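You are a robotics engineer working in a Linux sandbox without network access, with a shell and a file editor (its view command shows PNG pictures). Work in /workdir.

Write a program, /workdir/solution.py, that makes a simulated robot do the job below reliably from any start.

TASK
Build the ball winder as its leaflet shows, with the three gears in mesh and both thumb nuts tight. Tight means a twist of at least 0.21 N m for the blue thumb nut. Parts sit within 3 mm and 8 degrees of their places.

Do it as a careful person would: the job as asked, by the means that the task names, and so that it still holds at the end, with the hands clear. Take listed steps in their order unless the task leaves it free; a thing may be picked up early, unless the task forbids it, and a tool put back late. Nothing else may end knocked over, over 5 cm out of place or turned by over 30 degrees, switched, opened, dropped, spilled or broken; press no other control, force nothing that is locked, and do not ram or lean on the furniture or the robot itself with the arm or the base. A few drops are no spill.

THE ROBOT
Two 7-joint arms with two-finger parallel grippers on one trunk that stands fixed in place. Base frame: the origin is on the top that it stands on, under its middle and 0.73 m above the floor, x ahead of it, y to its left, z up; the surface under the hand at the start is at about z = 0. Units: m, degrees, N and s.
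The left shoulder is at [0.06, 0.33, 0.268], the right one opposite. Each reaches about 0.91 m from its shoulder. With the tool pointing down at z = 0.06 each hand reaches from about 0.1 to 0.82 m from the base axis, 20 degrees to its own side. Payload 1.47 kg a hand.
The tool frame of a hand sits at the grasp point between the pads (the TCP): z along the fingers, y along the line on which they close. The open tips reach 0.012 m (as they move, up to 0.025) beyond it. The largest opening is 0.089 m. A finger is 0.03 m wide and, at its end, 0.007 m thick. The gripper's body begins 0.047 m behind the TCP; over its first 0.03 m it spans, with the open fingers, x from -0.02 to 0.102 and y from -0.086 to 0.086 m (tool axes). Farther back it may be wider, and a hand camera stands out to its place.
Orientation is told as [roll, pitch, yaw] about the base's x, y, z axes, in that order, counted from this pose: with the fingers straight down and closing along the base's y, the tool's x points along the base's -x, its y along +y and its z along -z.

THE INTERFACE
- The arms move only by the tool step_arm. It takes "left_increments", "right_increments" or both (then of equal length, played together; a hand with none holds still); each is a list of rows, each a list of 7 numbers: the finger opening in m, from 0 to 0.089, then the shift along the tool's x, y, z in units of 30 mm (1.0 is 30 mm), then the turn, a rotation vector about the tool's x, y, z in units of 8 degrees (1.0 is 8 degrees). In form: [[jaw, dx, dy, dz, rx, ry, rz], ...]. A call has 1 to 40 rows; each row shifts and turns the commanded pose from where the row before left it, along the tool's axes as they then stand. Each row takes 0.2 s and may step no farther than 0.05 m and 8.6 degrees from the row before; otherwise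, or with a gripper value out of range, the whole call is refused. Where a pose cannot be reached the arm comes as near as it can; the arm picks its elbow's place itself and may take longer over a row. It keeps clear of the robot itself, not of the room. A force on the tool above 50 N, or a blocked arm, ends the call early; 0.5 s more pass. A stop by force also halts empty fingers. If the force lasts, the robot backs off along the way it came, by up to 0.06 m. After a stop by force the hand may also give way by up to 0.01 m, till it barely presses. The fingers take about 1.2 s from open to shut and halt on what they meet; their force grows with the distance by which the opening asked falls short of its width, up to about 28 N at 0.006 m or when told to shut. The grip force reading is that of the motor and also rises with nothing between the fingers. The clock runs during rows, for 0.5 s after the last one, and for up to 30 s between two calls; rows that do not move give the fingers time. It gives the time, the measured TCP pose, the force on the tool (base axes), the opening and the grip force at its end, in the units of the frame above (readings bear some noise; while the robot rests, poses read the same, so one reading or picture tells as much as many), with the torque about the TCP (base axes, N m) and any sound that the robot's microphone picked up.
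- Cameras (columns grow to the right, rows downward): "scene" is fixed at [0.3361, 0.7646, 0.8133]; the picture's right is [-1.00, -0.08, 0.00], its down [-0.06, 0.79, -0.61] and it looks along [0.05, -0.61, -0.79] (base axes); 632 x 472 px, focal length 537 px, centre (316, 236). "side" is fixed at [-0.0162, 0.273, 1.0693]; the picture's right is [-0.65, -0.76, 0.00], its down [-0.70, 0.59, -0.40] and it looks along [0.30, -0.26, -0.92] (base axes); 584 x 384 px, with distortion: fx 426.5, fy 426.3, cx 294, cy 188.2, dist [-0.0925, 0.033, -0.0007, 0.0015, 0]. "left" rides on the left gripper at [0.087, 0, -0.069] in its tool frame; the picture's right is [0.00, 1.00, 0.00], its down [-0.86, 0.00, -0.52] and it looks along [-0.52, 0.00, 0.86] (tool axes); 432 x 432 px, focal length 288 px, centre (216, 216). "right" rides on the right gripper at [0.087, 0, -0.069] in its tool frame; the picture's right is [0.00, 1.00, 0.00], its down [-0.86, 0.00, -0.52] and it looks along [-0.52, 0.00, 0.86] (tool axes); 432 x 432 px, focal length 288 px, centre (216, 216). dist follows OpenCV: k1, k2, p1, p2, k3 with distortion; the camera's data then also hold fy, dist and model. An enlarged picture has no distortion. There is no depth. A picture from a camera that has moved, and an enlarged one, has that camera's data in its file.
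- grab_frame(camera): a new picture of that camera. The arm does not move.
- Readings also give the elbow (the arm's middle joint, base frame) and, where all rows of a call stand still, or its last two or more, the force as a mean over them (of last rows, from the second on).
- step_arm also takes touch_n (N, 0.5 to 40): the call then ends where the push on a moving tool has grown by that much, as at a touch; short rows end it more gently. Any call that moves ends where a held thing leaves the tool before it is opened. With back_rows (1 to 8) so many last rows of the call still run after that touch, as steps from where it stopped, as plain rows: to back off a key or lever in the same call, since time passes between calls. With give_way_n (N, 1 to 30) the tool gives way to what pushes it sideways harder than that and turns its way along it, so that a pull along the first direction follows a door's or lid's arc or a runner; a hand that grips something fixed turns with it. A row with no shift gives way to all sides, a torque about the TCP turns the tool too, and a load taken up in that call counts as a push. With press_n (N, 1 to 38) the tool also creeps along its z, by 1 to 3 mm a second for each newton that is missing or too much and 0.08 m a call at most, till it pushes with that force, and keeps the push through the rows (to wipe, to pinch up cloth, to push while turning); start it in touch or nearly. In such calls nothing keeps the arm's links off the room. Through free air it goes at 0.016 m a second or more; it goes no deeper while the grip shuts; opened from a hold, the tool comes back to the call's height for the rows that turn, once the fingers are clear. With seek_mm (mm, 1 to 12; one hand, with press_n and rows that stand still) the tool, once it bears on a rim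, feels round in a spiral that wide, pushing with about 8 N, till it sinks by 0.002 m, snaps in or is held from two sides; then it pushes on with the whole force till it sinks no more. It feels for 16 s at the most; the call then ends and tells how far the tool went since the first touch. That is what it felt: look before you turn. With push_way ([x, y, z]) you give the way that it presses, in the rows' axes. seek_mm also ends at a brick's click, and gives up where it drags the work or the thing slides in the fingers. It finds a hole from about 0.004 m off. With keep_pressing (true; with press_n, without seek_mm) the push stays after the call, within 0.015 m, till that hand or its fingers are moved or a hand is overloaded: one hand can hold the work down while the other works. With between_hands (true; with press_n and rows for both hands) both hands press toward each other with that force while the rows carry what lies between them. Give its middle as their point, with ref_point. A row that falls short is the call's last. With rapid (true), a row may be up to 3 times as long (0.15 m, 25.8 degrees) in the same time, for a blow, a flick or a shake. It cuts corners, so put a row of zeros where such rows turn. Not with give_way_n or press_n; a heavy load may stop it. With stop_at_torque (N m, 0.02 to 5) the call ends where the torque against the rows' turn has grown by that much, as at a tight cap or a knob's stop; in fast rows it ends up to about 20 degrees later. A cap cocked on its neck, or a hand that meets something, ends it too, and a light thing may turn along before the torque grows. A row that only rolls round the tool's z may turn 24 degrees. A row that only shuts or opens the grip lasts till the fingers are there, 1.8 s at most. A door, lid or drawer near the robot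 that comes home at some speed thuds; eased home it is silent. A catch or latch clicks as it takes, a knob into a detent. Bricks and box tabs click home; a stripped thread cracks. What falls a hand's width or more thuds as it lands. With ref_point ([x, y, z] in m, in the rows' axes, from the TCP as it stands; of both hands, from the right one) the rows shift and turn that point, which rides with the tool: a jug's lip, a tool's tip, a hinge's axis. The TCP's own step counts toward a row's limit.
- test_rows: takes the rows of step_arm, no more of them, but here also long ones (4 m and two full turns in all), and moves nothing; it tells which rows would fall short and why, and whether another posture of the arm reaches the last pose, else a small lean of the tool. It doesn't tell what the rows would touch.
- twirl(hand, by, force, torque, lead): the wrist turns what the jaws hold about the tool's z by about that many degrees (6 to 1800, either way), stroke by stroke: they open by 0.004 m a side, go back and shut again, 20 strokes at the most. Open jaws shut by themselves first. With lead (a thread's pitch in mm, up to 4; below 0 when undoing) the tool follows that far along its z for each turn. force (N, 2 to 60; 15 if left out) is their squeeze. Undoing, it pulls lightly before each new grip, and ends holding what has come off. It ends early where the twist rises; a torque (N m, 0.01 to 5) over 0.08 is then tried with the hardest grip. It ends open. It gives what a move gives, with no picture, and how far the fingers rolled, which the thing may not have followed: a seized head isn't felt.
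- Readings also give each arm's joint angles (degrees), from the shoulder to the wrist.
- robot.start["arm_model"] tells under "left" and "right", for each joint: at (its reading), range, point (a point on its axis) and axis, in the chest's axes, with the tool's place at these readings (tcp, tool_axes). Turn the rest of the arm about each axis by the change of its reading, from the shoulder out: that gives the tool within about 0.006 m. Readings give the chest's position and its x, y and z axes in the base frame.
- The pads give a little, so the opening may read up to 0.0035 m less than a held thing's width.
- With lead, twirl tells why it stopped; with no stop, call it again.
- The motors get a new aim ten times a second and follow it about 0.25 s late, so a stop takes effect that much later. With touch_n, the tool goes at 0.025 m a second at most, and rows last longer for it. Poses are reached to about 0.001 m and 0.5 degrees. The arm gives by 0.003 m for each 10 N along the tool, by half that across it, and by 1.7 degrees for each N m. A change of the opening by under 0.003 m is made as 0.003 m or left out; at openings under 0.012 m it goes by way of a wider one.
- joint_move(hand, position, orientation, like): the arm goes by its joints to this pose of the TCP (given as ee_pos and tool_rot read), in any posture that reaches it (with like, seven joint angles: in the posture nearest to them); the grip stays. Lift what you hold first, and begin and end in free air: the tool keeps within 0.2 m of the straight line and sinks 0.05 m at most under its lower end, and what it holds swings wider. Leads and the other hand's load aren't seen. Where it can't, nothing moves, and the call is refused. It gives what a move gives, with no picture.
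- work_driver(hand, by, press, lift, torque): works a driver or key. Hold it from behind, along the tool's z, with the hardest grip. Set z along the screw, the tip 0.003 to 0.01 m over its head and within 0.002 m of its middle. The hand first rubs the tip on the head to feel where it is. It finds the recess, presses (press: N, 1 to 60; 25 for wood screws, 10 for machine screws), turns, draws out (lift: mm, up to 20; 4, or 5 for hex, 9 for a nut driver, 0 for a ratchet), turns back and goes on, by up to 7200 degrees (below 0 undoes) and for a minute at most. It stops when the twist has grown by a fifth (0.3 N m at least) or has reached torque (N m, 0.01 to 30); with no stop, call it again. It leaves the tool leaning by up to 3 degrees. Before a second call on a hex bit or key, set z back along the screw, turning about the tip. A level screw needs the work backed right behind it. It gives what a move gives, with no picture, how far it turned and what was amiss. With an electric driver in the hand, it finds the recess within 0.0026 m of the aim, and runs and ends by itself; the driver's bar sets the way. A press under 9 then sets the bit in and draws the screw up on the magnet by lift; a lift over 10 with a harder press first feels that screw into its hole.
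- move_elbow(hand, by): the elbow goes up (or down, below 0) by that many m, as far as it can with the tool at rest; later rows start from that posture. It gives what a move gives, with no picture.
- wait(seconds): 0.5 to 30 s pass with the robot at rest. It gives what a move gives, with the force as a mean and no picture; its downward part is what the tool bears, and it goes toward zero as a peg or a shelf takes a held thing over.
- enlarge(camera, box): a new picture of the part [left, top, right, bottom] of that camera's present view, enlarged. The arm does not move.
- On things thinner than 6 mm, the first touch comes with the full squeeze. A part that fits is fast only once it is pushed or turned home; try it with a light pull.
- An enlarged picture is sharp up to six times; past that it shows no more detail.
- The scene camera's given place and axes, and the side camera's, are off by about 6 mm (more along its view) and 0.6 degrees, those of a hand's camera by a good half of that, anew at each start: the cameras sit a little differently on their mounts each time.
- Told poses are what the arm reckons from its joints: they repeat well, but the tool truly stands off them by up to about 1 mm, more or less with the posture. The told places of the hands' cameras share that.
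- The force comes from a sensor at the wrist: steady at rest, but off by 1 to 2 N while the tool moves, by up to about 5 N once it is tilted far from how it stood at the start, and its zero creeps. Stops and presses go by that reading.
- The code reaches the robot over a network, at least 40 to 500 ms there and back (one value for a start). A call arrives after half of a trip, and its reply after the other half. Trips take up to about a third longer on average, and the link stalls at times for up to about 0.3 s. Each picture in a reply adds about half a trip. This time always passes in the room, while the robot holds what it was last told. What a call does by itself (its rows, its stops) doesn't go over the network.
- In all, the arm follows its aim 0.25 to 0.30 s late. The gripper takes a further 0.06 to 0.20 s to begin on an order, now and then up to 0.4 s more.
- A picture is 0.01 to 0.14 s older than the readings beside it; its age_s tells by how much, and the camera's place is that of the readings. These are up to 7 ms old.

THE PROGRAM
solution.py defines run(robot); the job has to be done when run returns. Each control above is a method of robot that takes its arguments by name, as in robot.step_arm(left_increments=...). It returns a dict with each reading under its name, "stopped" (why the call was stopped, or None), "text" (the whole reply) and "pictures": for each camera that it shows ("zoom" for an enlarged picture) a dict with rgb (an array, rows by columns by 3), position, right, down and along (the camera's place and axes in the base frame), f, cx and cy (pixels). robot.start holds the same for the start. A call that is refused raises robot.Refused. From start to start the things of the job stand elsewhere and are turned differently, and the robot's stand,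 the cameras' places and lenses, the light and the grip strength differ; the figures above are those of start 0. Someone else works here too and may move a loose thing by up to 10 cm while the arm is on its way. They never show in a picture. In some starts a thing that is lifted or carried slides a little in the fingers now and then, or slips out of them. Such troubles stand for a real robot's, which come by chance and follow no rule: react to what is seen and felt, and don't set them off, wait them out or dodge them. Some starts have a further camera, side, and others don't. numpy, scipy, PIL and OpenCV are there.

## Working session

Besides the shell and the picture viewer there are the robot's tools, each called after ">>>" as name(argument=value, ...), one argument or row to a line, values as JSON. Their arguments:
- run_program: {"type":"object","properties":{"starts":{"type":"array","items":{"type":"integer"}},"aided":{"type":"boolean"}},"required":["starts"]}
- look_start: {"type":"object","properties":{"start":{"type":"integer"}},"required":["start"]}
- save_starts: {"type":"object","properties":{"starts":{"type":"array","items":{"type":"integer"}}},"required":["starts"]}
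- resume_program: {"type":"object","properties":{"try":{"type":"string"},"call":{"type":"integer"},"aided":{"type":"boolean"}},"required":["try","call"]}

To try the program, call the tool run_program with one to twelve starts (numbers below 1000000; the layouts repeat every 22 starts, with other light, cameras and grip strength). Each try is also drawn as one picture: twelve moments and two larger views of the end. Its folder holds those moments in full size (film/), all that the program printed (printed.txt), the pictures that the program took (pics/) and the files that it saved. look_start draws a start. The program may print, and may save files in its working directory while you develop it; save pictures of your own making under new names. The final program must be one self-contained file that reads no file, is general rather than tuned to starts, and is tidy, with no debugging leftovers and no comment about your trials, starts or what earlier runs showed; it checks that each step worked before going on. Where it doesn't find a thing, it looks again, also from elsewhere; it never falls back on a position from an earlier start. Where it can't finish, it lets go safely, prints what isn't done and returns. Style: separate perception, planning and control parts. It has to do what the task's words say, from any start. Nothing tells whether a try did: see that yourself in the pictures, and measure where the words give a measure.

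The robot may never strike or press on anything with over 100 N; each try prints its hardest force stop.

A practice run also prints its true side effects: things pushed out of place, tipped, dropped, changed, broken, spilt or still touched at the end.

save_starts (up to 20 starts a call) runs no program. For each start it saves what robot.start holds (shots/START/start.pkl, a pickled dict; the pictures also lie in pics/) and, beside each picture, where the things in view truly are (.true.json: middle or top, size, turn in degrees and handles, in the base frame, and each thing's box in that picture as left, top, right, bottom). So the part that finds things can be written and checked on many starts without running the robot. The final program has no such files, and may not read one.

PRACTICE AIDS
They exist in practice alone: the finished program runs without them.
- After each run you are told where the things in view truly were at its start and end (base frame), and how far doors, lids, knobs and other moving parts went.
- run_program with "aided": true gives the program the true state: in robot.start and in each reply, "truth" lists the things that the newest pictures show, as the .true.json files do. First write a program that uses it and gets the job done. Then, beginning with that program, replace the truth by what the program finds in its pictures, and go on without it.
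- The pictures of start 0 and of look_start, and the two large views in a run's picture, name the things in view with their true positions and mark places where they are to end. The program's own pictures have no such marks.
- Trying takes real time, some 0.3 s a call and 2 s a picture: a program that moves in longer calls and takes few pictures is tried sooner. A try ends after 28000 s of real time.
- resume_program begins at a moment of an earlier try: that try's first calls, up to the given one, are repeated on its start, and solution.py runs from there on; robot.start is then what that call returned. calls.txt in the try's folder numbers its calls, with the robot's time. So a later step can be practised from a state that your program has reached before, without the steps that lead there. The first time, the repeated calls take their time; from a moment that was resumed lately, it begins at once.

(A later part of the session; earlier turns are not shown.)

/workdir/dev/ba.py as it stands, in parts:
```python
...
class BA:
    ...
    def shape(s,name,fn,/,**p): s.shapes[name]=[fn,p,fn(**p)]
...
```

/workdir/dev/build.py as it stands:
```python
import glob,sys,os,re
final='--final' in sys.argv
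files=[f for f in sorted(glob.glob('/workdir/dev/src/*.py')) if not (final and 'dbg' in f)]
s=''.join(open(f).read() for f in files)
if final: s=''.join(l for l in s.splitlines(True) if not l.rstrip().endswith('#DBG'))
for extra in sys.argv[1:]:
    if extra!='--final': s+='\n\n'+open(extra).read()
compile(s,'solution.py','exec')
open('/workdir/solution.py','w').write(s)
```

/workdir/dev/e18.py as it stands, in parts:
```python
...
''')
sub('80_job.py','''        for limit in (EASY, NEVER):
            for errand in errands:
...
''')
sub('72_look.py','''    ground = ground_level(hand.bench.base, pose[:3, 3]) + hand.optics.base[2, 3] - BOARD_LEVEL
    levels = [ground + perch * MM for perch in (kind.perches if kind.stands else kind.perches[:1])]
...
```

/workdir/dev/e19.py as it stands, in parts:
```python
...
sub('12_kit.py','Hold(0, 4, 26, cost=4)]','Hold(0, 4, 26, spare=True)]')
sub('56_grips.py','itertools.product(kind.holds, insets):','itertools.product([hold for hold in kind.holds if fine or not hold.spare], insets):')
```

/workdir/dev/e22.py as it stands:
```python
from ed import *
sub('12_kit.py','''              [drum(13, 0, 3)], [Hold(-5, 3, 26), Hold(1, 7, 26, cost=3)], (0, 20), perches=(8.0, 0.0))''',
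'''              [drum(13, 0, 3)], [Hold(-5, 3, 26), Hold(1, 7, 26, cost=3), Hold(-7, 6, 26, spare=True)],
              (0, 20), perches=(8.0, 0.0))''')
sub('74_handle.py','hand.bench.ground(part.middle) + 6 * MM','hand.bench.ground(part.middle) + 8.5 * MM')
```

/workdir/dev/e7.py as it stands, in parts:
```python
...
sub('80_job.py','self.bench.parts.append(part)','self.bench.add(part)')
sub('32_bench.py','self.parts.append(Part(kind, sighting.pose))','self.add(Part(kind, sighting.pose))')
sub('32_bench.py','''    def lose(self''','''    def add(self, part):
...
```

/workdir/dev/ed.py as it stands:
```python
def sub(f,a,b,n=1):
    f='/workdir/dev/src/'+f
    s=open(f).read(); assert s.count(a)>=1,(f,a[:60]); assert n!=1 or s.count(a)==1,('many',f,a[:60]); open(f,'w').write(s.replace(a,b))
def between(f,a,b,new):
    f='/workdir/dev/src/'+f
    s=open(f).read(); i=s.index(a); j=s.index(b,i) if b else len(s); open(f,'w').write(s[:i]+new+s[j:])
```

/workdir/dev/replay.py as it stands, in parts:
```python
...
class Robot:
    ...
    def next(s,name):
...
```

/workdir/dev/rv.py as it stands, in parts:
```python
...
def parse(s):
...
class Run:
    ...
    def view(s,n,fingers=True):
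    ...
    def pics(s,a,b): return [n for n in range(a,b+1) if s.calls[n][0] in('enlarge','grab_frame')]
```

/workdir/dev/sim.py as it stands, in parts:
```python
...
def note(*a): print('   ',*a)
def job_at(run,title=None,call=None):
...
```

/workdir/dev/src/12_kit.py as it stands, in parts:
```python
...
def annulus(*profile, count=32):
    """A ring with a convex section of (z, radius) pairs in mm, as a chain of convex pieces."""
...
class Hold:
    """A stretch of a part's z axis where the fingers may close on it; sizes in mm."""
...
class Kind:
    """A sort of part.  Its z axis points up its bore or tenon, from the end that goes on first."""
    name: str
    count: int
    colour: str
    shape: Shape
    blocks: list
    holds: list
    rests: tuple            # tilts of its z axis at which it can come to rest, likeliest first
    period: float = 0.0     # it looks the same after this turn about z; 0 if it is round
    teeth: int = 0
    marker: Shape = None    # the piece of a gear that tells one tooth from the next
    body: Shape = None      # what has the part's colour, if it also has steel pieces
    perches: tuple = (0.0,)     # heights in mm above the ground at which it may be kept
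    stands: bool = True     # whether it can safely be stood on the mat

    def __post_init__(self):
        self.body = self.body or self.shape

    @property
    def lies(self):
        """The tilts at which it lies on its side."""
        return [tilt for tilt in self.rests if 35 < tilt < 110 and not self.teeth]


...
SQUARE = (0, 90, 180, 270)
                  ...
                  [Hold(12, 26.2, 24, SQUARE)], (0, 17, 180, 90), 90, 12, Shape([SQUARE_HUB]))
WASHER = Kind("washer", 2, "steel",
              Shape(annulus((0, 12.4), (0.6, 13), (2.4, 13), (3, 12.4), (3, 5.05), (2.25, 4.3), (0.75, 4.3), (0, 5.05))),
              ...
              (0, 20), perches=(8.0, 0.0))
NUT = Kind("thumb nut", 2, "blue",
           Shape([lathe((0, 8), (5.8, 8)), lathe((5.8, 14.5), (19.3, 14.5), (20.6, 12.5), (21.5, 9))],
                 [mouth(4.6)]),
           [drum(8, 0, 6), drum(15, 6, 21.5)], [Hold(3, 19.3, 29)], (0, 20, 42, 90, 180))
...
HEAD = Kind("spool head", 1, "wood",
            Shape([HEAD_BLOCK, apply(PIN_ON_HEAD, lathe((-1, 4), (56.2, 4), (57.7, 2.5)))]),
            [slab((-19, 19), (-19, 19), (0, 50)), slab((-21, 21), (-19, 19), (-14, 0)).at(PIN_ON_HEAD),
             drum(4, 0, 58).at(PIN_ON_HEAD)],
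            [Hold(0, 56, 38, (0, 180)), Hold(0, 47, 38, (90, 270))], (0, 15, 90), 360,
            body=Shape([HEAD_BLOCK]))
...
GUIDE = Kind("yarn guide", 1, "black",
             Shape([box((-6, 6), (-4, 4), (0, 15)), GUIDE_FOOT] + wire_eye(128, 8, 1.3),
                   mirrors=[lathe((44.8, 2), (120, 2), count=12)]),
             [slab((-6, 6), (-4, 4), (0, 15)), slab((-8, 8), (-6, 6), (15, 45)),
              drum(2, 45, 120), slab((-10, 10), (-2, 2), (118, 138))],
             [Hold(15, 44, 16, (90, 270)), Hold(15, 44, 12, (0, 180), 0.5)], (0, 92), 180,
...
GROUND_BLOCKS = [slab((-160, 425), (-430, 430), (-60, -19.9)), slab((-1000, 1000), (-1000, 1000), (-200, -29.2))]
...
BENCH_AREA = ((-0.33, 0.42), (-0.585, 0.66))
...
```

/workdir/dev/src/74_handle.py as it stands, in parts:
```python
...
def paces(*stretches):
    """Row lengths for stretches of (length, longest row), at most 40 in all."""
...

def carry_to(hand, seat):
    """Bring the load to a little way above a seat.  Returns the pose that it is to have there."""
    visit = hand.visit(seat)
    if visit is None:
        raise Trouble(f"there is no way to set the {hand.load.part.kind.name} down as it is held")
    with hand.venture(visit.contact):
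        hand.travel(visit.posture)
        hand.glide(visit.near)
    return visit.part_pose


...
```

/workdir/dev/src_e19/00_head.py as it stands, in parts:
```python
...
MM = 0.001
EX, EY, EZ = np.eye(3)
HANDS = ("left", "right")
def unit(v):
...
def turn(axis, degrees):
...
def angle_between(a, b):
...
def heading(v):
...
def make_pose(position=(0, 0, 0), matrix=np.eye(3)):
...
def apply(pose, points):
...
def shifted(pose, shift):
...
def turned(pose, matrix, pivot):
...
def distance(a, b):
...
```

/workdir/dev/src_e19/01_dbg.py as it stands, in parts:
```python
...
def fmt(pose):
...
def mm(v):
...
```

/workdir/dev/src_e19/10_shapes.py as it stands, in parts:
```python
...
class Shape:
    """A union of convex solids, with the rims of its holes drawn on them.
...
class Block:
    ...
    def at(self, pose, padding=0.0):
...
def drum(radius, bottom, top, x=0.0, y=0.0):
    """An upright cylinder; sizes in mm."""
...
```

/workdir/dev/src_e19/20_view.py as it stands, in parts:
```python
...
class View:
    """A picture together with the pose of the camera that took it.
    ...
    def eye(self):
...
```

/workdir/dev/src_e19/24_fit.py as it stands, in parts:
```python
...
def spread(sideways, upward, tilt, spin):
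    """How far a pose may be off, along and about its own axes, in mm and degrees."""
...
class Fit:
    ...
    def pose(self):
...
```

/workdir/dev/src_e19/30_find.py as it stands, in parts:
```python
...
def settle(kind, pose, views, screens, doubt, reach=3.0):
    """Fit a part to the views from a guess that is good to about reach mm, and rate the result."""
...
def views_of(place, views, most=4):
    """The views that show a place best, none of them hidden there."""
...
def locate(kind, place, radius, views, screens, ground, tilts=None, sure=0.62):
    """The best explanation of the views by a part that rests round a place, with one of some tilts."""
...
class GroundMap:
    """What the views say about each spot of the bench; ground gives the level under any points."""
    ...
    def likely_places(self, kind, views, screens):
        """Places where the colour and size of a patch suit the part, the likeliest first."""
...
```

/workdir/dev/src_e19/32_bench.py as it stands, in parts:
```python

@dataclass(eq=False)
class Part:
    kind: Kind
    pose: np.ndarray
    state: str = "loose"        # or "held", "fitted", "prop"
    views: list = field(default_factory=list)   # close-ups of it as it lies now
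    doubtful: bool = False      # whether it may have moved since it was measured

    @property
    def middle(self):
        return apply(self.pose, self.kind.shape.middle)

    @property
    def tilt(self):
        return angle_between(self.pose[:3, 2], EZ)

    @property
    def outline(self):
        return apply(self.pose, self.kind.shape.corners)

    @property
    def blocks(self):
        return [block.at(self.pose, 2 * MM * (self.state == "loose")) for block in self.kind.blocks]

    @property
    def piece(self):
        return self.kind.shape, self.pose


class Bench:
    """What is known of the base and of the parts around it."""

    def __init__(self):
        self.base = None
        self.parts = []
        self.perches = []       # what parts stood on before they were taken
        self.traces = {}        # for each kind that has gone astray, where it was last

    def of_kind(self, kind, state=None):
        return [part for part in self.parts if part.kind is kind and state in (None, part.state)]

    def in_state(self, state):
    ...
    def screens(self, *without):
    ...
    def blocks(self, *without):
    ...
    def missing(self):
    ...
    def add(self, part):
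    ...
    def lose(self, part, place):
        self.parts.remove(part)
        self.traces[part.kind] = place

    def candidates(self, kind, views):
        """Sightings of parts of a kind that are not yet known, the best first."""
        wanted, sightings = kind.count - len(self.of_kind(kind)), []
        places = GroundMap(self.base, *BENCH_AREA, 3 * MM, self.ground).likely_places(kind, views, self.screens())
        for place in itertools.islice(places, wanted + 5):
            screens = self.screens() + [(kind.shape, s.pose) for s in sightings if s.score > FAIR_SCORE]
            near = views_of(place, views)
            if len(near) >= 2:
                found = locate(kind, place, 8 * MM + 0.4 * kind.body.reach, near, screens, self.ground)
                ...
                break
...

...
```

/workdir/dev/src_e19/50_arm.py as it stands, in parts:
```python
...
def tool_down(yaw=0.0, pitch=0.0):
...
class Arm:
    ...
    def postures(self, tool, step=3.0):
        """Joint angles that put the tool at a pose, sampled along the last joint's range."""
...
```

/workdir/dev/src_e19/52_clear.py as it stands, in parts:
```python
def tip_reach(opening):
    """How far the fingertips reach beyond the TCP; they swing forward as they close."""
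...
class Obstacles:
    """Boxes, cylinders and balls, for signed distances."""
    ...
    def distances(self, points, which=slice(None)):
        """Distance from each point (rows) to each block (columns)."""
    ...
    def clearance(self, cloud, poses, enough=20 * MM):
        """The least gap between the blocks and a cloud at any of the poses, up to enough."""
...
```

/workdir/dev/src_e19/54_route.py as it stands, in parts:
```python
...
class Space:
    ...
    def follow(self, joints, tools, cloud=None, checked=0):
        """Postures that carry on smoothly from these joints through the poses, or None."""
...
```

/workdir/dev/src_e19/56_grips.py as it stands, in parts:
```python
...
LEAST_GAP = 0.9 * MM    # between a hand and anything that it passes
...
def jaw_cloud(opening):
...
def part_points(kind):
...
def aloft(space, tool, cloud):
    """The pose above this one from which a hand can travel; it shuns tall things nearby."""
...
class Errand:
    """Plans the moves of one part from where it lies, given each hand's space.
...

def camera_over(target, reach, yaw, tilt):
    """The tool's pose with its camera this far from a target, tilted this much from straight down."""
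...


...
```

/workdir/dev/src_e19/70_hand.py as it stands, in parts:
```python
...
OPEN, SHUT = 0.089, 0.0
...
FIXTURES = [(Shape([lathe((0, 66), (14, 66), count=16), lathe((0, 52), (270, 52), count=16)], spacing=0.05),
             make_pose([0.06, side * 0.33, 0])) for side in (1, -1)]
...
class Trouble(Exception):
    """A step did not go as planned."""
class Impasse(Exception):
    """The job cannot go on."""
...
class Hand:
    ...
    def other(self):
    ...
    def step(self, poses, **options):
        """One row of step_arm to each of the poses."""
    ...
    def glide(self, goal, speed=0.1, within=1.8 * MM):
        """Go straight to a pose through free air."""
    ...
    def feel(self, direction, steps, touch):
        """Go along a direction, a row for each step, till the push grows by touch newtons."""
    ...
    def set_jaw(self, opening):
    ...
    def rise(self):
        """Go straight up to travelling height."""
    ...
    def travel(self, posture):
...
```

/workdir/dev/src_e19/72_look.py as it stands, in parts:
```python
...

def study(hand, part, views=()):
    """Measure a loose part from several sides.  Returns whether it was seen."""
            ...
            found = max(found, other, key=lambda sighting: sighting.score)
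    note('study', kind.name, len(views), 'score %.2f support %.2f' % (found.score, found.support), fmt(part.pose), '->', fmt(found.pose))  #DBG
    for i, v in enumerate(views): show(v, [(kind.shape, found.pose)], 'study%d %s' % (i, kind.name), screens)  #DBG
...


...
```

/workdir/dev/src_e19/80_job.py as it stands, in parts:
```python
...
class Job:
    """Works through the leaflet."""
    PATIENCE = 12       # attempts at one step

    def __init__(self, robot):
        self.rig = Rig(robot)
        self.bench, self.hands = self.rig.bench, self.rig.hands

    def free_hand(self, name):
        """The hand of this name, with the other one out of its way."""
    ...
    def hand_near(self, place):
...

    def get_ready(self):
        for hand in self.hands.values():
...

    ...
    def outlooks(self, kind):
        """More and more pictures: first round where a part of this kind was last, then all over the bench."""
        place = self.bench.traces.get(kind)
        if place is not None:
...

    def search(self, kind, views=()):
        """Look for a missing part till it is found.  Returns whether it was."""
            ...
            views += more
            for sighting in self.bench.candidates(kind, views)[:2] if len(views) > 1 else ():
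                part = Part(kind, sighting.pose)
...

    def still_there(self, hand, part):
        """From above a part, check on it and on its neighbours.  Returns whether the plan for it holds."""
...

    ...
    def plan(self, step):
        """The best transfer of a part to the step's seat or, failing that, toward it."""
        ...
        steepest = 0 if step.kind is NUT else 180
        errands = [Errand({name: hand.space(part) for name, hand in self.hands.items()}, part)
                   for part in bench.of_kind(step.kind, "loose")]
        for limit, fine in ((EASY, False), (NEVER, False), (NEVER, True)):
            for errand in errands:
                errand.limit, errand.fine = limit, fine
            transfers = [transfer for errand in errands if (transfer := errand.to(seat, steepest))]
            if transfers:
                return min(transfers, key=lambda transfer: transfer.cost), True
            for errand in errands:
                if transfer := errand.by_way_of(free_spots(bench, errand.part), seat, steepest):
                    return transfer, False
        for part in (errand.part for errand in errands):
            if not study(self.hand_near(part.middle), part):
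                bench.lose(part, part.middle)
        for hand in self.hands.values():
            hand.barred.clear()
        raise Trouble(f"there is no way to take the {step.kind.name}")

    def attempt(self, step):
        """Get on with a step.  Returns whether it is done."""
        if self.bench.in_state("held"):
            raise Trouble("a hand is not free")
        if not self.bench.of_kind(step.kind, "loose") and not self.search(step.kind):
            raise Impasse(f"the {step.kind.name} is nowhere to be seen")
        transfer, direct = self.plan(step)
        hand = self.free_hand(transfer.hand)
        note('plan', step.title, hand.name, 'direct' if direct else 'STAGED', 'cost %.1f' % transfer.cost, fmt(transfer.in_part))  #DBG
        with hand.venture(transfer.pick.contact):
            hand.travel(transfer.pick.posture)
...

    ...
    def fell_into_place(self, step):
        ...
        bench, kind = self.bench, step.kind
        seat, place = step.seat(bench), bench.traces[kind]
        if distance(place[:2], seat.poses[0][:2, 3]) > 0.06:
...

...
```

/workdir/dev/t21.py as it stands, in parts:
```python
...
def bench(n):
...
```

```bash
cd /workdir/dev; cat > e23.py <<'EOF'
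from ed import *
# ---- the washer on its edge
sub('12_kit.py','''    stands: bool = True     # whether it can safely be stood on the mat
''','''    stands: bool = True     # whether it can safely be stood on the mat
    guises: tuple = ()      # kinds of the same name: the part in a position that changes its looks
''')
between('12_kit.py','WASHER = Kind(','NUT = Kind(','''WASHER_RING = annulus((0, 12.4), (0.6, 13), (2.4, 13), (3, 12.4), (3, 5.05), (2.25, 4.3), (0.75, 4.3), (0, 5.05))
EDGEWISE = make_pose([0, 1.5 * MM, 13 * MM], turn(EX, 90))
WASHER_CREST = [apply(EDGEWISE, piece) for piece in annulus((0, 12.3), (0.6, 13), (2.4, 13), (3, 12.3))[3:13]]
WASHER_ON_EDGE = Kind("washer", 2, "steel",
                      Shape(WASHER_CREST, mirrors=[apply(EDGEWISE, piece) for piece in WASHER_RING]),
                      [drum(13, 0, 3).at(EDGEWISE)], [], (0, 20, 35), 180, body=Shape(WASHER_CREST), stands=False)
WASHER = Kind("washer", 2, "steel", Shape(WASHER_RING), [drum(13, 0, 3)],
              [Hold(-5, 3, 26), Hold(1, 7, 26, cost=3), Hold(-7, 6, 26, spare=True)], (0, 20),
              perches=(8.0, 0.0), guises=(WASHER_ON_EDGE,))
''')
sub('32_bench.py','if part.kind is kind and state in','if part.kind.name == kind.name and state in')
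sub('32_bench.py','self.traces[part.kind] = place','self.traces[part.kind.name] = place')
sub('32_bench.py','# for each kind that has gone astray, where it was last','# by the name of each kind that has gone astray, where it was last')
sub('80_job.py','self.bench.traces.get(kind)','self.bench.traces.get(kind.name)')
sub('80_job.py','bench.traces[kind]','bench.traces[kind.name]')
EOF
python3 e23.py; python3 build.py
cat > t65.py <<'EOF'
from sim import *
for run,a,bb,P in (('030_start4',376,415,(229,-40,21)),('031_start50',446,481,(246,211,21))):
    R=rv.Run(run)
    job,cur=job_at(run,call=a);b=job.bench
    w=min(b.of_kind(WASHER,'loose'),key=lambda p:distance(p.pose[:3,3]*1000,P));b.parts.remove(w)
    ns=R.pics(a,bb);P=np.array(P)*MM
    allv=[R.view(n) for n in ns]
    allv=[View(v.picture,v.optics,v.screens+FIXTURES) for v in allv]
    for k in range(3,len(ns)+1,2):
        views=allv[:k]
        t=time.time()
        places=GroundMap(b.base,*BENCH_AREA,3*MM,b.ground).likely_places(WASHER_ON_EDGE,views,b.screens())
        print(run,k,[mm(p) for p in itertools.islice(places,6)])
        for s in b.candidates(WASHER_ON_EDGE,views)[:3]: print('    %.2f %.2f'%(s.score,s.support),fmt(s.pose))
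        near=views_of(P,views)
        if len(near)>1:
            f=locate(WASHER_ON_EDGE,P,13*MM,near,b.screens(),b.ground);print('   at truth',len(near),'%.2f %.2f'%(f.score,f.support),fmt(f.pose),'%.1fs'%(time.time()-t))
EOF
python3 t65.py
```

```text
030_start4 3 ['[41.23 -24.42 32.22]', '[227.24 -39.26 32.22]', '[335.28 -78.17 68.12]', '[47.22 -9.42 32.22]', '[341.29 -93.17 68.12]', '[35.19 20.57 32.22]']
    0.63 0.77 (228.07 -39.96 9.02) tilt 0.01@-93 yaw -0.98
    0.00 0.00 (30.26 -29.39 -0.25) tilt 0.00@0 yaw 15.00
   at truth 3 0.63 0.77 (228.04 -39.94 9.02) tilt 0.02@-92 yaw -0.93 7.3s
030_start4 5 ['[335.27 -69.17 68.12]', '[227.24 -39.26 32.22]', '[41.23 -24.42 32.22]', '[338.28 -84.17 68.12]', '[47.22 -9.42 32.22]', '[353.29 -96.16 68.12]']
    0.64 0.77 (228.03 -40.05 8.99) tilt 0.01@89 yaw -0.77
    0.24 0.30 (328.15 -90.42 39.53) tilt 37.40@36 yaw 125.02
   at truth 4 0.65 0.77 (228.01 -40.04 8.99) tilt 0.01@88 yaw -0.72 8.8s
030_start4 7 ['[335.27 -69.17 68.12]', '[227.24 -39.26 32.22]', '[338.28 -84.17 68.12]', '[35.24 -30.43 32.22]', '[44.22 -15.42 32.22]', '[353.29 -96.16 68.12]']
    0.63 0.73 (231.51 -44.12 9.03) tilt 17.68@144 yaw 1.34
    0.24 0.30 (328.15 -90.42 39.53) tilt 37.40@36 yaw 125.02
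   at truth 4 0.63 0.73 (231.58 -44.13 9.07) tilt 17.70@143 yaw 1.46 7.6s
030_start4 9 ['[335.27 -69.17 68.12]', '[224.70 -582.27 32.22]', '[227.24 -39.26 32.22]', '[326.70 -582.18 32.22]', '[239.70 -579.25 32.22]', '[35.24 -30.43 32.22]']
    0.64 0.77 (227.92 -39.80 8.95) tilt 0.03@-90 yaw -0.43
    0.24 0.30 (328.15 -90.42 39.53) tilt 37.40@36 yaw 125.02
   at truth 4 0.63 0.77 (227.90 -39.79 8.95) tilt 0.03@-90 yaw -0.44 8.2s
031_start50 3 ['[29.40 22.49 32.22]', '[26.38 40.49 32.22]', '[14.39 28.47 32.22]', '[338.43 -7.25 68.12]', '[245.24 208.67 32.22]', '[377.43 -13.21 68.12]']
    0.67 0.77 (246.11 210.25 9.01) tilt 0.05@167 yaw 76.50
    0.17 0.29 (339.29 -8.44 44.99) tilt 0.01@-0 yaw 89.54
   at truth 2 0.68 0.78 (246.08 210.20 9.02) tilt 0.03@168 yaw 76.55 7.3s
031_start50 5 ['[368.45 -40.22 68.12]', '[29.38 40.49 32.22]', '[14.39 37.47 32.22]', '[26.40 25.49 32.22]', '[245.24 208.67 32.22]', '[14.44 -28.53 32.22]']
    0.67 0.77 (246.23 210.36 8.99) tilt 0.05@168 yaw 76.49
   at truth 3 0.68 0.77 (246.18 210.25 8.99) tilt 0.03@168 yaw 76.50 3.4s
031_start50 7 ['[160.90 607.60 32.22]', '[368.45 -40.22 68.12]', '[163.89 622.60 32.22]', '[14.45 -31.53 32.22]', '[412.97 529.82 32.22]', '[160.87 637.60 32.22]']
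    0.00 0.00 (3.48 -24.50 -0.25) tilt 0.00@0 yaw 105.00
   at truth 4 0.66 0.77 (246.22 210.42 9.02) tilt 0.09@166 yaw 75.73 3.3s
031_start50 9 ['[160.90 607.60 32.22]', '[368.45 -40.22 68.12]', '[163.89 622.60 32.22]', '[412.97 529.82 32.22]', '[160.87 637.60 32.22]', '[418.95 544.82 32.22]']
   at truth 4 0.66 0.77 (246.22 210.42 9.02) tilt 0.09@166 yaw 75.73 3.5s
```

```bash
cd /workdir/dev; cat > e24.py <<'EOF'
from ed import *
sub('32_bench.py','''    doubtful: bool = False      # whether it may have moved since it was measured
''','''    doubtful: bool = False      # whether it may have moved since it was measured
    hemmed: bool = False        # whether there has once been no way to take it
''')
sub('32_bench.py','wanted + 5','wanted + 8')
sub('56_grips.py','''def camera_over(''','''@dataclass
class Shove:
    """From their start, shut fingertips meet a part along the approach, and then move it along the way."""
    hand: str
    posture: np.ndarray     # above the start
    start: np.ndarray
    approach: np.ndarray
    way: np.ndarray


def ways_out(space, part):
    """Shifts over the ground that nothing hinders, first those that give a part the most room."""
    def free(way):
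        return all(space.things.distances(points + share * way).min() > least for share in np.linspace(0.05, 1, 20))

    def merit(way):
        room = sum(min(space.obstacles.distances(body + way + height * EZ, slice(len(GROUND_BLOCKS), None)).min(), most)
                   for height, most in ((0, 0.04), (0.06, 0.09)))
        broadside = np.ptp(body @ np.cross(unit(way), EZ)) - np.ptp(body @ unit(way))
        return room + 0.3 * broadside - 0.08 * abs(part.middle[0] + way[0] - 0.36)

    points, body = apply(part.pose, part_points(part.kind)), apply(part.pose, part.kind.body.corners)
    points = points[points[:, 2] > points[:, 2].min() + 2.5 * MM]
    least = min(space.things.distances(points).min(), 0) - 0.5 * MM
    ways = [length * turn(EZ, angle) @ EX for angle in range(0, 360, 20) for length in (0.03, 0.055)]
    return sorted(filter(free, ways), key=merit, reverse=True)


def shoves_along(spaces, part, way):
    """Shoves that push a part along a way from behind or else drag it by its top, the most upright first."""
    cloud, own = jaw_cloud(0), Obstacles([block.at(part.pose) for block in part.kind.blocks])
    spot, heights = apply(part.pose, part.kind.body.middle), part.outline[:, 2]
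    pushes = [(unit(way), level) for level in heights.min() + np.array([4, 11, 24]) * MM if level < heights.max() - 5 * MM]
    leans = [np.eye(3)] + [turn(turn(EZ, angle) @ EX, lean) for lean in (20, 40) for angle in range(0, 360, 45)]
    for (approach, level), lean, yaw in itertools.product(pushes + [(-EZ, spot[2])], leans, (90, 270, 0, 180)):
        matrix = lean @ tool_down(heading(way) + yaw)
        points = cloud.fine @ matrix.T
        start = make_pose([*spot[:2], level] - points[points[:, 2] < points[:, 2].min() + MM].mean(0), matrix)
        while own.clearance(cloud, start, 5 * MM) < 4 * MM:
            start = shifted(start, -2 * MM * approach)
        touching = shifted(start, 5 * MM * approach)
        for hand, space in spaces.items():
            stroke = between([start, touching, shifted(touching, way)])
            if space.obstacles.clearance(cloud, stroke, 2 * MM) < LEAST_GAP:
                continue
            way_in = between([start, aloft(space, start, cloud)])
            if min(things.clearance(cloud, way_in, 2 * MM) for things in (space.obstacles, own)) < LEAST_GAP:
                continue
            for joints in space.postures(start)[0][:40:8]:
                path = space.follow(joints, way_in[::-4][::-1])
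                if path is not None and space.follow(joints, stroke[::2]) is not None:
                    yield Shove(hand, path[-1], start, approach, way)
                    break


def plan_shove(spaces, part, tried):
    """A shove that brings a hemmed-in part into the open and that starts unlike those tried, or None."""
    shoves = (shove for way in ways_out(spaces[HANDS[0]], part)[:14] for shove in shoves_along(spaces, part, way))
    return next((shove for shove in shoves
                 if all(distance(shove.start[:3, 3], other.start[:3, 3]) > 12 * MM for other in tried)), None)


def camera_over(''')
sub('74_handle.py','''def carry_to(''','''def push_free(hand, part, shove):
    """Move a part that cannot be gripped where it lies.  It has to be looked for afterwards."""
    hand.set_jaw(SHUT)
    hand.travel(shove.posture)
    hand.glide(shove.start)
    hand.bench.lose(part, part.middle + shove.way)
    hand.feel(shove.approach, paces((9 * MM, MM)), 5)
    note('   met', fmt(hand.tool), hand.force, hand.rig.readings['stopped'])  #DBG
    hand.feel(shove.way, paces((np.linalg.norm(shove.way), 4 * MM)), 12)
    note('   shoved', fmt(hand.tool), hand.force, hand.rig.readings['stopped'])  #DBG
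    hand.glide(shifted(hand.aim, -5 * MM * shove.approach), within=4 * MM)
    hand.rise()


def carry_to(''')
sub('72_look.py','''def study(hand, part, views=()):''','''def right_way_up(hand, part, found, views):
    """A sighting of a round part or that of its upended twin, whichever is likelier.  Nothing sinks into the bench."""
    def merit(sighting):
        corners = apply(sighting.pose, kind.shape.corners) + (bench.base - hand.optics.base)[2, 3] * EZ
        sunk = -Obstacles(bench.blocks(part)).distances(corners).min()
        return sighting.score * (1 - 0.06 * max(sunk / MM - 1.5, 0))

    kind, bench = part.kind, hand.bench
    upended = found.pose @ turned(np.eye(4), turn(EX, 180), kind.shape.middle)
    return max(found, settle(kind, upended, views, bench.screens(part), spread(4, 4, 8, 10), 5), key=merit)


def study(hand, part, views=()):''')
sub('72_look.py','''    note('study', kind.name''','''    if not kind.period and kind is not WASHER:
        found = right_way_up(hand, part, found, views)
    note('study', kind.name''')
sub('80_job.py','PATIENCE = 12 ','PATIENCE = 16 ')
sub('80_job.py','''        self.bench, self.hands = self.rig.bench, self.rig.hands
''','''        self.bench, self.hands = self.rig.bench, self.rig.hands
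        self.shoves = []
''')
between('80_job.py','''            for sighting in self.bench.candidates(kind, views)[:2]''','''    def still_there''','''            for guise in (kind, *kind.guises) if len(views) > 1 else ():
                for sighting in self.bench.candidates(guise, views)[:2]:
                    part = Part(guise, sighting.pose)
                    note('   candidate %.2f' % sighting.score, fmt(part.pose), '' if guise is kind else 'GUISE')  #DBG
                    if sighting.score > 0.15 and not any(
                            other.kind is guise and distance(other.middle, part.middle) < 0.02 for other in mirages):
                        if study(self.hand_near(part.middle), part):
                            self.bench.add(part)
                            return True
                        mirages.append(part)
        return False

''')
sub('80_job.py','''        errands = [Errand({name: hand.space(part) for name, hand in self.hands.items()}, part)
                   for part in bench.of_kind(step.kind, "loose")]
''','''        errands = [Errand(self.spaces(part), part) for part in bench.of_kind(step.kind, "loose")]
''')
between('80_job.py','''        for part in (errand.part for errand in errands):''','''        transfer, direct = self.plan(step)''','''        for errand in errands:
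            self.make_room(errand.part)
        raise Trouble(f"there is no way to take the {step.kind.name}")

    def make_room(self, part):
        """Look anew at a part that cannot be taken and, if that has not helped before, shove it into the open."""
        for hand in self.hands.values():
            hand.barred.clear()
        if not study(self.hand_near(part.middle), part):
            self.bench.lose(part, part.middle)
        elif part.hemmed and (shove := plan_shove(self.spaces(part), part, self.shoves)):
            self.shoves.append(shove)
            note('SHOVE', part.kind.name, shove.hand, fmt(shove.start), np.round(shove.approach, 2), mm(shove.way))  #DBG
            push_free(self.free_hand(shove.hand), part, shove)
        part.hemmed = True

    def attempt(self, step):
        """Get on with a step.  Returns whether it is done."""
        if self.bench.in_state("held"):
            raise Trouble("a hand is not free")
        if step.kind in self.bench.missing():
            self.search(step.kind)
        if not self.bench.of_kind(step.kind, "loose"):
            raise Impasse(f"the {step.kind.name} is nowhere to be seen")
''')
sub('80_job.py','''    def get_ready(self):''','''    def spaces(self, part):
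        return {name: hand.space(part) for name, hand in self.hands.items()}

    def get_ready(self):''')
EOF
python3 e24.py; python3 build.py
cat > t66.py <<'EOF'
from sim import *
import sys
CASES={'guide':('031_start4',1171,GUIDE),'head':('031_start44',620,HEAD),'nut':('031_start45',740,NUT),'washer':('031_start50',445,WASHER)}
def setup(name):
    run,call,kind=CASES[name]
    job,cur=job_at(run,call=call);b=job.bench
    print(name,cur.title,[(p.kind.name,fmt(p.pose)) for p in b.of_kind(kind)])
    return job,cur,kind
if __name__=='__main__':
  for name in sys.argv[1:]:
    job,cur,kind=setup(name);b=job.bench
    part=b.of_kind(kind,'loose')[0]
    if name=='washer': b.parts.remove(part);part=Part(WASHER_ON_EDGE,rv.parse('(246.11 210.25 9.01) tilt 0.05@167 yaw 76.50'));b.parts.append(part)
    t=time.time();print([mm(w) for w in ways_out(job.spaces(part)['left'],part)[:14]],time.time()-t)
    tried=[]
    for i in range(3):
        t=time.time();s=plan_shove(job.spaces(part),part,tried)
        print('  ',s and (s.hand,fmt(s.start),np.round(s.approach,2),mm(s.way),np.round(s.posture)),'%.1fs'%(time.time()-t),flush=True)
        if not s: break
        tried.append(s)
EOF
(python3 -u t66.py guide nut washer > o1.txt & python3 -u t66.py head > o2.txt; wait); cat o1.txt o2.txt; cat x_g.py | head -30
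```

```text
guide yarn guide [('yarn guide', '(306.81 -472.72 13.91) tilt 89.91@98 yaw -171.90')]
['[55.00 0.00 0.00]', '[51.68 18.81 0.00]', '[51.68 -18.81 0.00]', '[30.00 0.00 0.00]', '[42.13 35.35 0.00]', '[28.19 -10.26 0.00]', '[42.13 -35.35 0.00]', '[22.98 -19.28 0.00]', '[28.19 10.26 0.00]', '[27.50 -47.63 0.00]', '[15.00 -25.98 0.00]', '[9.55 -54.16 0.00]', '[-5.21 -29.54 0.00]', '[5.21 -29.54 0.00]'] 0.6834266185760498
   ('right', '(278.65 -442.73 39.67) tilt 180.00@0 yaw -90.00', array([1., 0., 0.]), '[55.00 0.00 0.00]', array([-115.,   46.,  118.,  141.,  137.,  -71.,  -61.])) 3.6s
   ('right', '(285.66 -452.59 43.41) tilt 160.00@-135 yaw 91.78', array([1., 0., 0.]), '[55.00 0.00 0.00]', array([-90.,  41., 101., 136., 132., -83., 130.])) 8.2s
   ('right', '(302.65 -442.73 52.24) tilt 180.00@0 yaw -90.00', array([-0., -0., -1.]), '[55.00 0.00 0.00]', array([-110.,   42.,  113.,  136.,  138.,  -69.,  -63.])) 19.1s
nut thumb nut on the crank axle [('thumb nut', '(354.88 -22.44 62.32) tilt 0.12@-152 yaw 0.12'), ('thumb nut', '(314.88 -201.48 24.01) tilt 90.81@144 yaw -36.00')]
['[51.68 -18.81 0.00]', '[55.00 0.00 0.00]', '[42.13 -35.35 0.00]', '[30.00 0.00 0.00]', '[51.68 18.81 0.00]', '[-51.68 18.81 0.00]', '[28.19 -10.26 0.00]', '[27.50 -47.63 0.00]', '[28.19 10.26 0.00]', '[-55.00 0.00 0.00]', '[22.98 19.28 0.00]', '[-28.19 10.26 0.00]', '[-22.98 19.28 0.00]', '[22.98 -19.28 0.00]'] 0.4517796039581299
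   ('left', '(280.46 -174.91 39.67) tilt 140.00@-135 yaw 154.66', array([ 0.94, -0.34,  0.  ]), '[51.68 -18.81 0.00]', array([  -9.,   37.,   71.,  116.,    7.,   42., -149.])) 1.4s
   ('left', '(280.00 -185.22 57.52) tilt 180.00@0 yaw -110.00', array([ 0.94, -0.34,  0.  ]), '[51.68 -18.81 0.00]', array([ 66.,  19.,   1.,  99.,  -0.,  61., -43.])) 7.0s
   ('right', '(294.25 -182.14 59.97) tilt 140.00@135 yaw -115.34', array([ 0.94, -0.34,  0.  ]), '[51.68 -18.81 0.00]', array([-66., -40.,  63., 141.,  50., 104.,  81.])) 13.7s
washer washer on the crank axle [('washer', '(354.54 -23.12 63.31) tilt 0.09@18 yaw 0.05'), ('washer', '(224.08 93.37 15.11) tilt 25.39@90 yaw -0.18')]
['[55.00 0.00 0.00]', '[51.68 18.81 0.00]', '[30.00 0.00 0.00]', '[28.19 10.26 0.00]', '[-28.19 10.26 0.00]', '[-30.00 0.00 0.00]', '[22.98 19.28 0.00]', '[-22.98 19.28 0.00]', '[-28.19 -10.26 0.00]', '[42.13 35.35 0.00]', '[-15.00 25.98 0.00]', '[28.19 -10.26 0.00]', '[-51.68 -18.81 0.00]', '[15.00 25.98 0.00]'] 1.717836618423462
   ('left', '(224.09 210.64 37.29) tilt 180.00@0 yaw -90.00', array([1., 0., 0.]), '[55.00 0.00 0.00]', array([ 137.,   44., -129.,  148., -144.,  -68.,   73.])) 1.8s
   ('left', '(172.72 208.23 35.79) tilt 140.00@180 yaw -90.00', array([1., 0., 0.]), '[55.00 0.00 0.00]', array([-70.,  96., 111., 149., -33., 109.,   3.])) 12.6s
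   ('left', '(226.09 216.98 48.30) tilt 160.00@90 yaw -90.00', array([1., 0., 0.]), '[55.00 0.00 0.00]', array([ -38.,   38.,  110.,  142.,  142.,  -80., -171.])) 11.2s
head spool head [('spool head', '(164.57 -335.83 18.36) tilt 89.71@-113 yaw 156.90')]
['[9.55 -54.16 0.00]', '[5.21 -29.54 0.00]', '[-9.55 -54.16 0.00]', '[-5.21 -29.54 0.00]', '[9.55 54.16 0.00]', '[-15.00 -25.98 0.00]', '[5.21 29.54 0.00]', '[-27.50 -47.63 0.00]'] 0.5366885662078857
   None 112.8s
import re, pickle
def run(robot):
    rig=Rig(robot); data=[]
    for a in rig.hands.values(): a.park()
    def probe(hand,C,hd,lean,spin,z,jaws=(0.024,),r0=0.235,r1=0.08):
        d=turn(EZ,hd)@EX
        M=turn(EZ,hd)@turn(EY,lean)@tool_down(0,0)@turn(EZ,spin)
        if M[:,2]@d>1e-6: M=turn(EZ,hd)@turn(EY,-lean)@tool_down(0,0)@turn(EZ,spin)
        at=lambda r,z: make_pose(C+r*d+z*EZ,M)
        free=Space(hand.arm,[slab((-1000,1000),(-1000,1000),(-200,-100))],hand.other.arm,hand.other.joints)
        path=None
        for r in (0.12,0.14,0.16,0.18,0.2):
            for q in free.postures(at(r,z))[0][:60:6]:
                path=free.follow(q,between([at(r,z),at(r0,z),at(r0,0.24)],0.03)[1:])
                if path is not None: break
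            if path is not None: break
        if path is None or not try_travel(hand,[path[-1]]): note(hand.name,hd,lean,spin,z,'no posture'); return
        for jaw in jaws:
            lo,hi=r1,r0; why=''
            for _ in range(2):
                rs=np.linspace(hi,lo,30)
                poses=[at(r0,z)]+[at(r,z) for r in rs]
                rows=[]
                for a,b in zip([hand.aim]+poses,poses):
                    c=inverse(a)@b
                    rows.append([jaw,*map(float,c[:3,3]/0.03),*map(float,np.degrees(rotvec(c[:3,:3]))/8)])
                t=robot.test_rows(**{hand.name+'_increments':rows})['text']
                m=re.search(r'\(row (\d+): ([^;]*);',t)
                if not m: why='free'; break
                k=int(m.group(1))-2; why=m.group(2)
```

```bash
cd /workdir/dev; cat > e25.py <<'EOF'
from ed import *
between('56_grips.py','''@dataclass
class Shove:''','''def camera_over(''','''@dataclass
class Shove:
    """From their start, shut fingertips meet a part along the approach, and then move it along the way."""
    hand: str
    posture: np.ndarray     # above the start
    start: np.ndarray
    approach: np.ndarray
    way: np.ndarray
    cost: float


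def elbow_room(space, points):
    """For each point, how much room a hand has there and a little above."""
    standing = slice(len(GROUND_BLOCKS), None)
    return sum(np.minimum(space.obstacles.distances(points + height * EZ, standing).min(1), most)
               for height, most in ((0, 0.04), (0.06, 0.09)))


def ways_out(space, part):
    """Shifts over the ground that nothing hinders, first those that give a part the most room."""
    def free(way):
        return all(space.things.distances(points + share * way).min() > least for share in np.linspace(0.05, 1, 20))

    def merit(way):
        broadside = np.ptp(body @ np.cross(unit(way), EZ)) - np.ptp(body @ unit(way))
        return elbow_room(space, body + way).min() + 0.3 * broadside - 0.08 * abs(part.middle[0] + way[0] - 0.36)

    points, body = apply(part.pose, part_points(part.kind)), apply(part.pose, part.kind.body.corners)
    points = points[points[:, 2] > points[:, 2].min() + 2.5 * MM]
    least = min(space.things.distances(points).min(), 0) - 0.5 * MM
    ways = [length * turn(EZ, angle) @ EX for angle in range(0, 360, 20) for length in (0.03, 0.055)]
    return sorted(filter(free, ways), key=merit, reverse=True)


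def shove_starts(space, part, way):
    """Tool poses, with their approaches, to push a part along a way from behind or else to drag it by its top."""
    cloud, own = jaw_cloud(0), Obstacles([block.at(part.pose) for block in part.kind.blocks])
    body, middle = apply(part.pose, part.kind.body.corners), apply(part.pose, part.kind.body.middle)
    spots = (middle, middle + 0.7 * (body[elbow_room(space, body).argmax()] - middle))
    bottom, top = part.outline[:, 2].min(), part.outline[:, 2].max()
    pushes = [(unit(way), level) for level in bottom + np.array([4, 11, 24]) * MM if level < top - 5 * MM]
    leans = [np.eye(3)] + [turn(turn(EZ, angle) @ EX, lean) for lean in (20, 40) for angle in range(0, 360, 45)]
    for spot, (approach, level), lean, yaw in itertools.product(spots, pushes + [(-EZ, middle[2])], leans, SQUARE):
        matrix = lean @ tool_down(heading(way) + yaw)
        points = cloud.coarse @ matrix.T
        tips = cloud.fine[cloud.fine[:, 2] > tip_reach(0) - MM] @ matrix.T
        start = make_pose([*spot[:2], level] - tips[tips[:, 2] < tips[:, 2].min() + MM].mean(0), matrix)
        while (gap := own.clearance(cloud, start, 5 * MM)) < 4 * MM:
            start = shifted(start, (gap - 5 * MM) * approach)
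        if own.clearance(cloud, between([start, shifted(start, 0.06 * EZ)]), 2 * MM) > LEAST_GAP:
            yield start, approach


def shoves_along(spaces, part, way):
    """The shoves along a way for which a hand and its arm have room."""
    cloud = jaw_cloud(0)
    for start, approach in shove_starts(spaces[HANDS[0]], part, way):
        stroke = between([start, shifted(start, 5 * MM * approach), shifted(start, 5 * MM * approach + way)])
        for hand, space in spaces.items():
            if space.obstacles.clearance(cloud, stroke, 2 * MM) > LEAST_GAP:
                postures, costs = space.postures(start, step=5)
                way_in = between([start, aloft(space, start, cloud)], 20 * MM) if len(postures) else None
                if way_in and space.obstacles.clearance(cloud, way_in, 2 * MM) > LEAST_GAP:
                    path = space.follow(postures[0], way_in[1:])
                    if path is not None and space.follow(postures[0], stroke[::2]) is not None:
                        lean = angle_between(start[:3, 2], -EZ)
                        yield Shove(hand, path[-1], start, approach, way, costs[0] + (lean / 30) ** 2)


def plan_shove(spaces, part, tried):
    """A shove that brings a hemmed-in part into the open and that starts unlike those tried, or None."""
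    for way in ways_out(spaces[HANDS[0]], part)[:10]:
        fresh = (shove for shove in shoves_along(spaces, part, way)
                 if all(distance(shove.start[:3, 3], other.start[:3, 3]) > 12 * MM for other in tried))
        if shoves := list(itertools.islice(fresh, 8)):
            return min(shoves, key=lambda shove: shove.cost)
    return None


''')
sub('56_grips.py','''        points = cloud.coarse @ matrix.T
''','')
EOF
python3 e25.py; python3 build.py; (timeout 500 python3 -u t66.py guide nut washer > o1.txt & timeout 500 python3 -u t66.py head > o2.txt; wait); grep -v "^\['" o1.txt o2.txt
```

```text
o1.txt:guide yarn guide [('yarn guide', '(306.81 -472.72 13.91) tilt 89.91@98 yaw -171.90')]
o1.txt:   ('right', '(279.70 -443.50 39.67) tilt 180.00@0 yaw 90.00', array([1., 0., 0.]), '[55.00 0.00 0.00]', array([-129.,  -61.,   62.,  143., -129.,  -82.,   -6.])) 2.2s
o1.txt:   ('right', '(294.27 -443.13 55.80) tilt 160.00@135 yaw -178.22', array([-0., -0., -1.]), '[55.00 0.00 0.00]', array([-109.,  -60.,   62.,  140.,   41.,  100.,  106.])) 11.7s
o1.txt:   ('right', '(303.66 -433.63 56.70) tilt 160.00@135 yaw -91.78', array([-0., -0., -1.]), '[55.00 0.00 0.00]', array([-105.,  -55.,   62.,  140.,   40.,   98.,   21.])) 11.6s
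o1.txt:nut thumb nut on the crank axle [('thumb nut', '(354.88 -22.44 62.32) tilt 0.12@-152 yaw 0.12'), ('thumb nut', '(314.88 -201.48 24.01) tilt 90.81@144 yaw -36.00')]
o1.txt:   ('left', '(275.62 -183.63 44.52) tilt 180.00@0 yaw -110.00', array([ 0.94, -0.34,  0.  ]), '[51.68 -18.81 0.00]', array([ 72.,  19.,  -5., 100.,   2.,  61., -44.])) 3.9s
o1.txt:   ('left', '(279.50 -185.04 57.52) tilt 180.00@0 yaw -110.00', array([ 0.94, -0.34,  0.  ]), '[51.68 -18.81 0.00]', array([ 70.,  19.,  -4.,  99.,   1.,  61., -44.])) 6.9s
o1.txt:   ('right', '(273.31 -171.97 38.80) tilt 140.00@-90 yaw 164.42', array([ 0.94, -0.34,  0.  ]), '[51.68 -18.81 0.00]', array([  15.,  -12.,   40.,  139.,  -16.,   84., -102.])) 10.7s
o1.txt:washer washer on the crank axle [('washer', '(354.54 -23.12 63.31) tilt 0.09@18 yaw 0.05'), ('washer', '(224.08 93.37 15.11) tilt 25.39@90 yaw -0.18')]
o1.txt:   ('right', '(223.52 209.87 37.29) tilt 180.00@0 yaw 90.00', array([1., 0., 0.]), '[55.00 0.00 0.00]', array([ 61.,  22.,  12.,  96.,  -5.,  63., -16.])) 2.9s
o1.txt:   ('right', '(231.01 219.73 48.03) tilt 160.00@135 yaw -91.78', array([1., 0., 0.]), '[55.00 0.00 0.00]', array([ 56.,  18.,  12., 105.,  19.,  51., 146.])) 9.3s
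o1.txt:   ('right', '(217.53 209.24 48.03) tilt 160.00@45 yaw 178.22', array([1., 0., 0.]), '[55.00 0.00 0.00]', array([ 52.,   8.,  23., 121., -22.,  36., -90.])) 11.6s
o2.txt:head spool head [('spool head', '(164.57 -335.83 18.36) tilt 89.71@-113 yaw 156.90')]
o2.txt:   ('left', '(175.10 -346.03 67.41) tilt 140.00@-135 yaw 2.57', array([-0., -0., -1.]), '[9.55 -54.16 0.00]', array([39., 39., 36., 88., 21., 45., 63.])) 15.8s
o2.txt:   ('left', '(177.31 -305.79 46.25) tilt 140.00@-135 yaw -73.21', array([ 0.17, -0.98,  0.  ]), '[5.21 -29.54 0.00]', array([ 47.,  31.,  23.,  93.,  35.,  48., -36.])) 23.4s
o2.txt:   ('right', '(172.72 -361.36 65.78) tilt 140.00@135 yaw -163.21', array([-0., -0., -1.]), '[5.21 -29.54 0.00]', array([  63.,   94., -117.,  148.,   32.,  133.,   63.])) 28.0s
```

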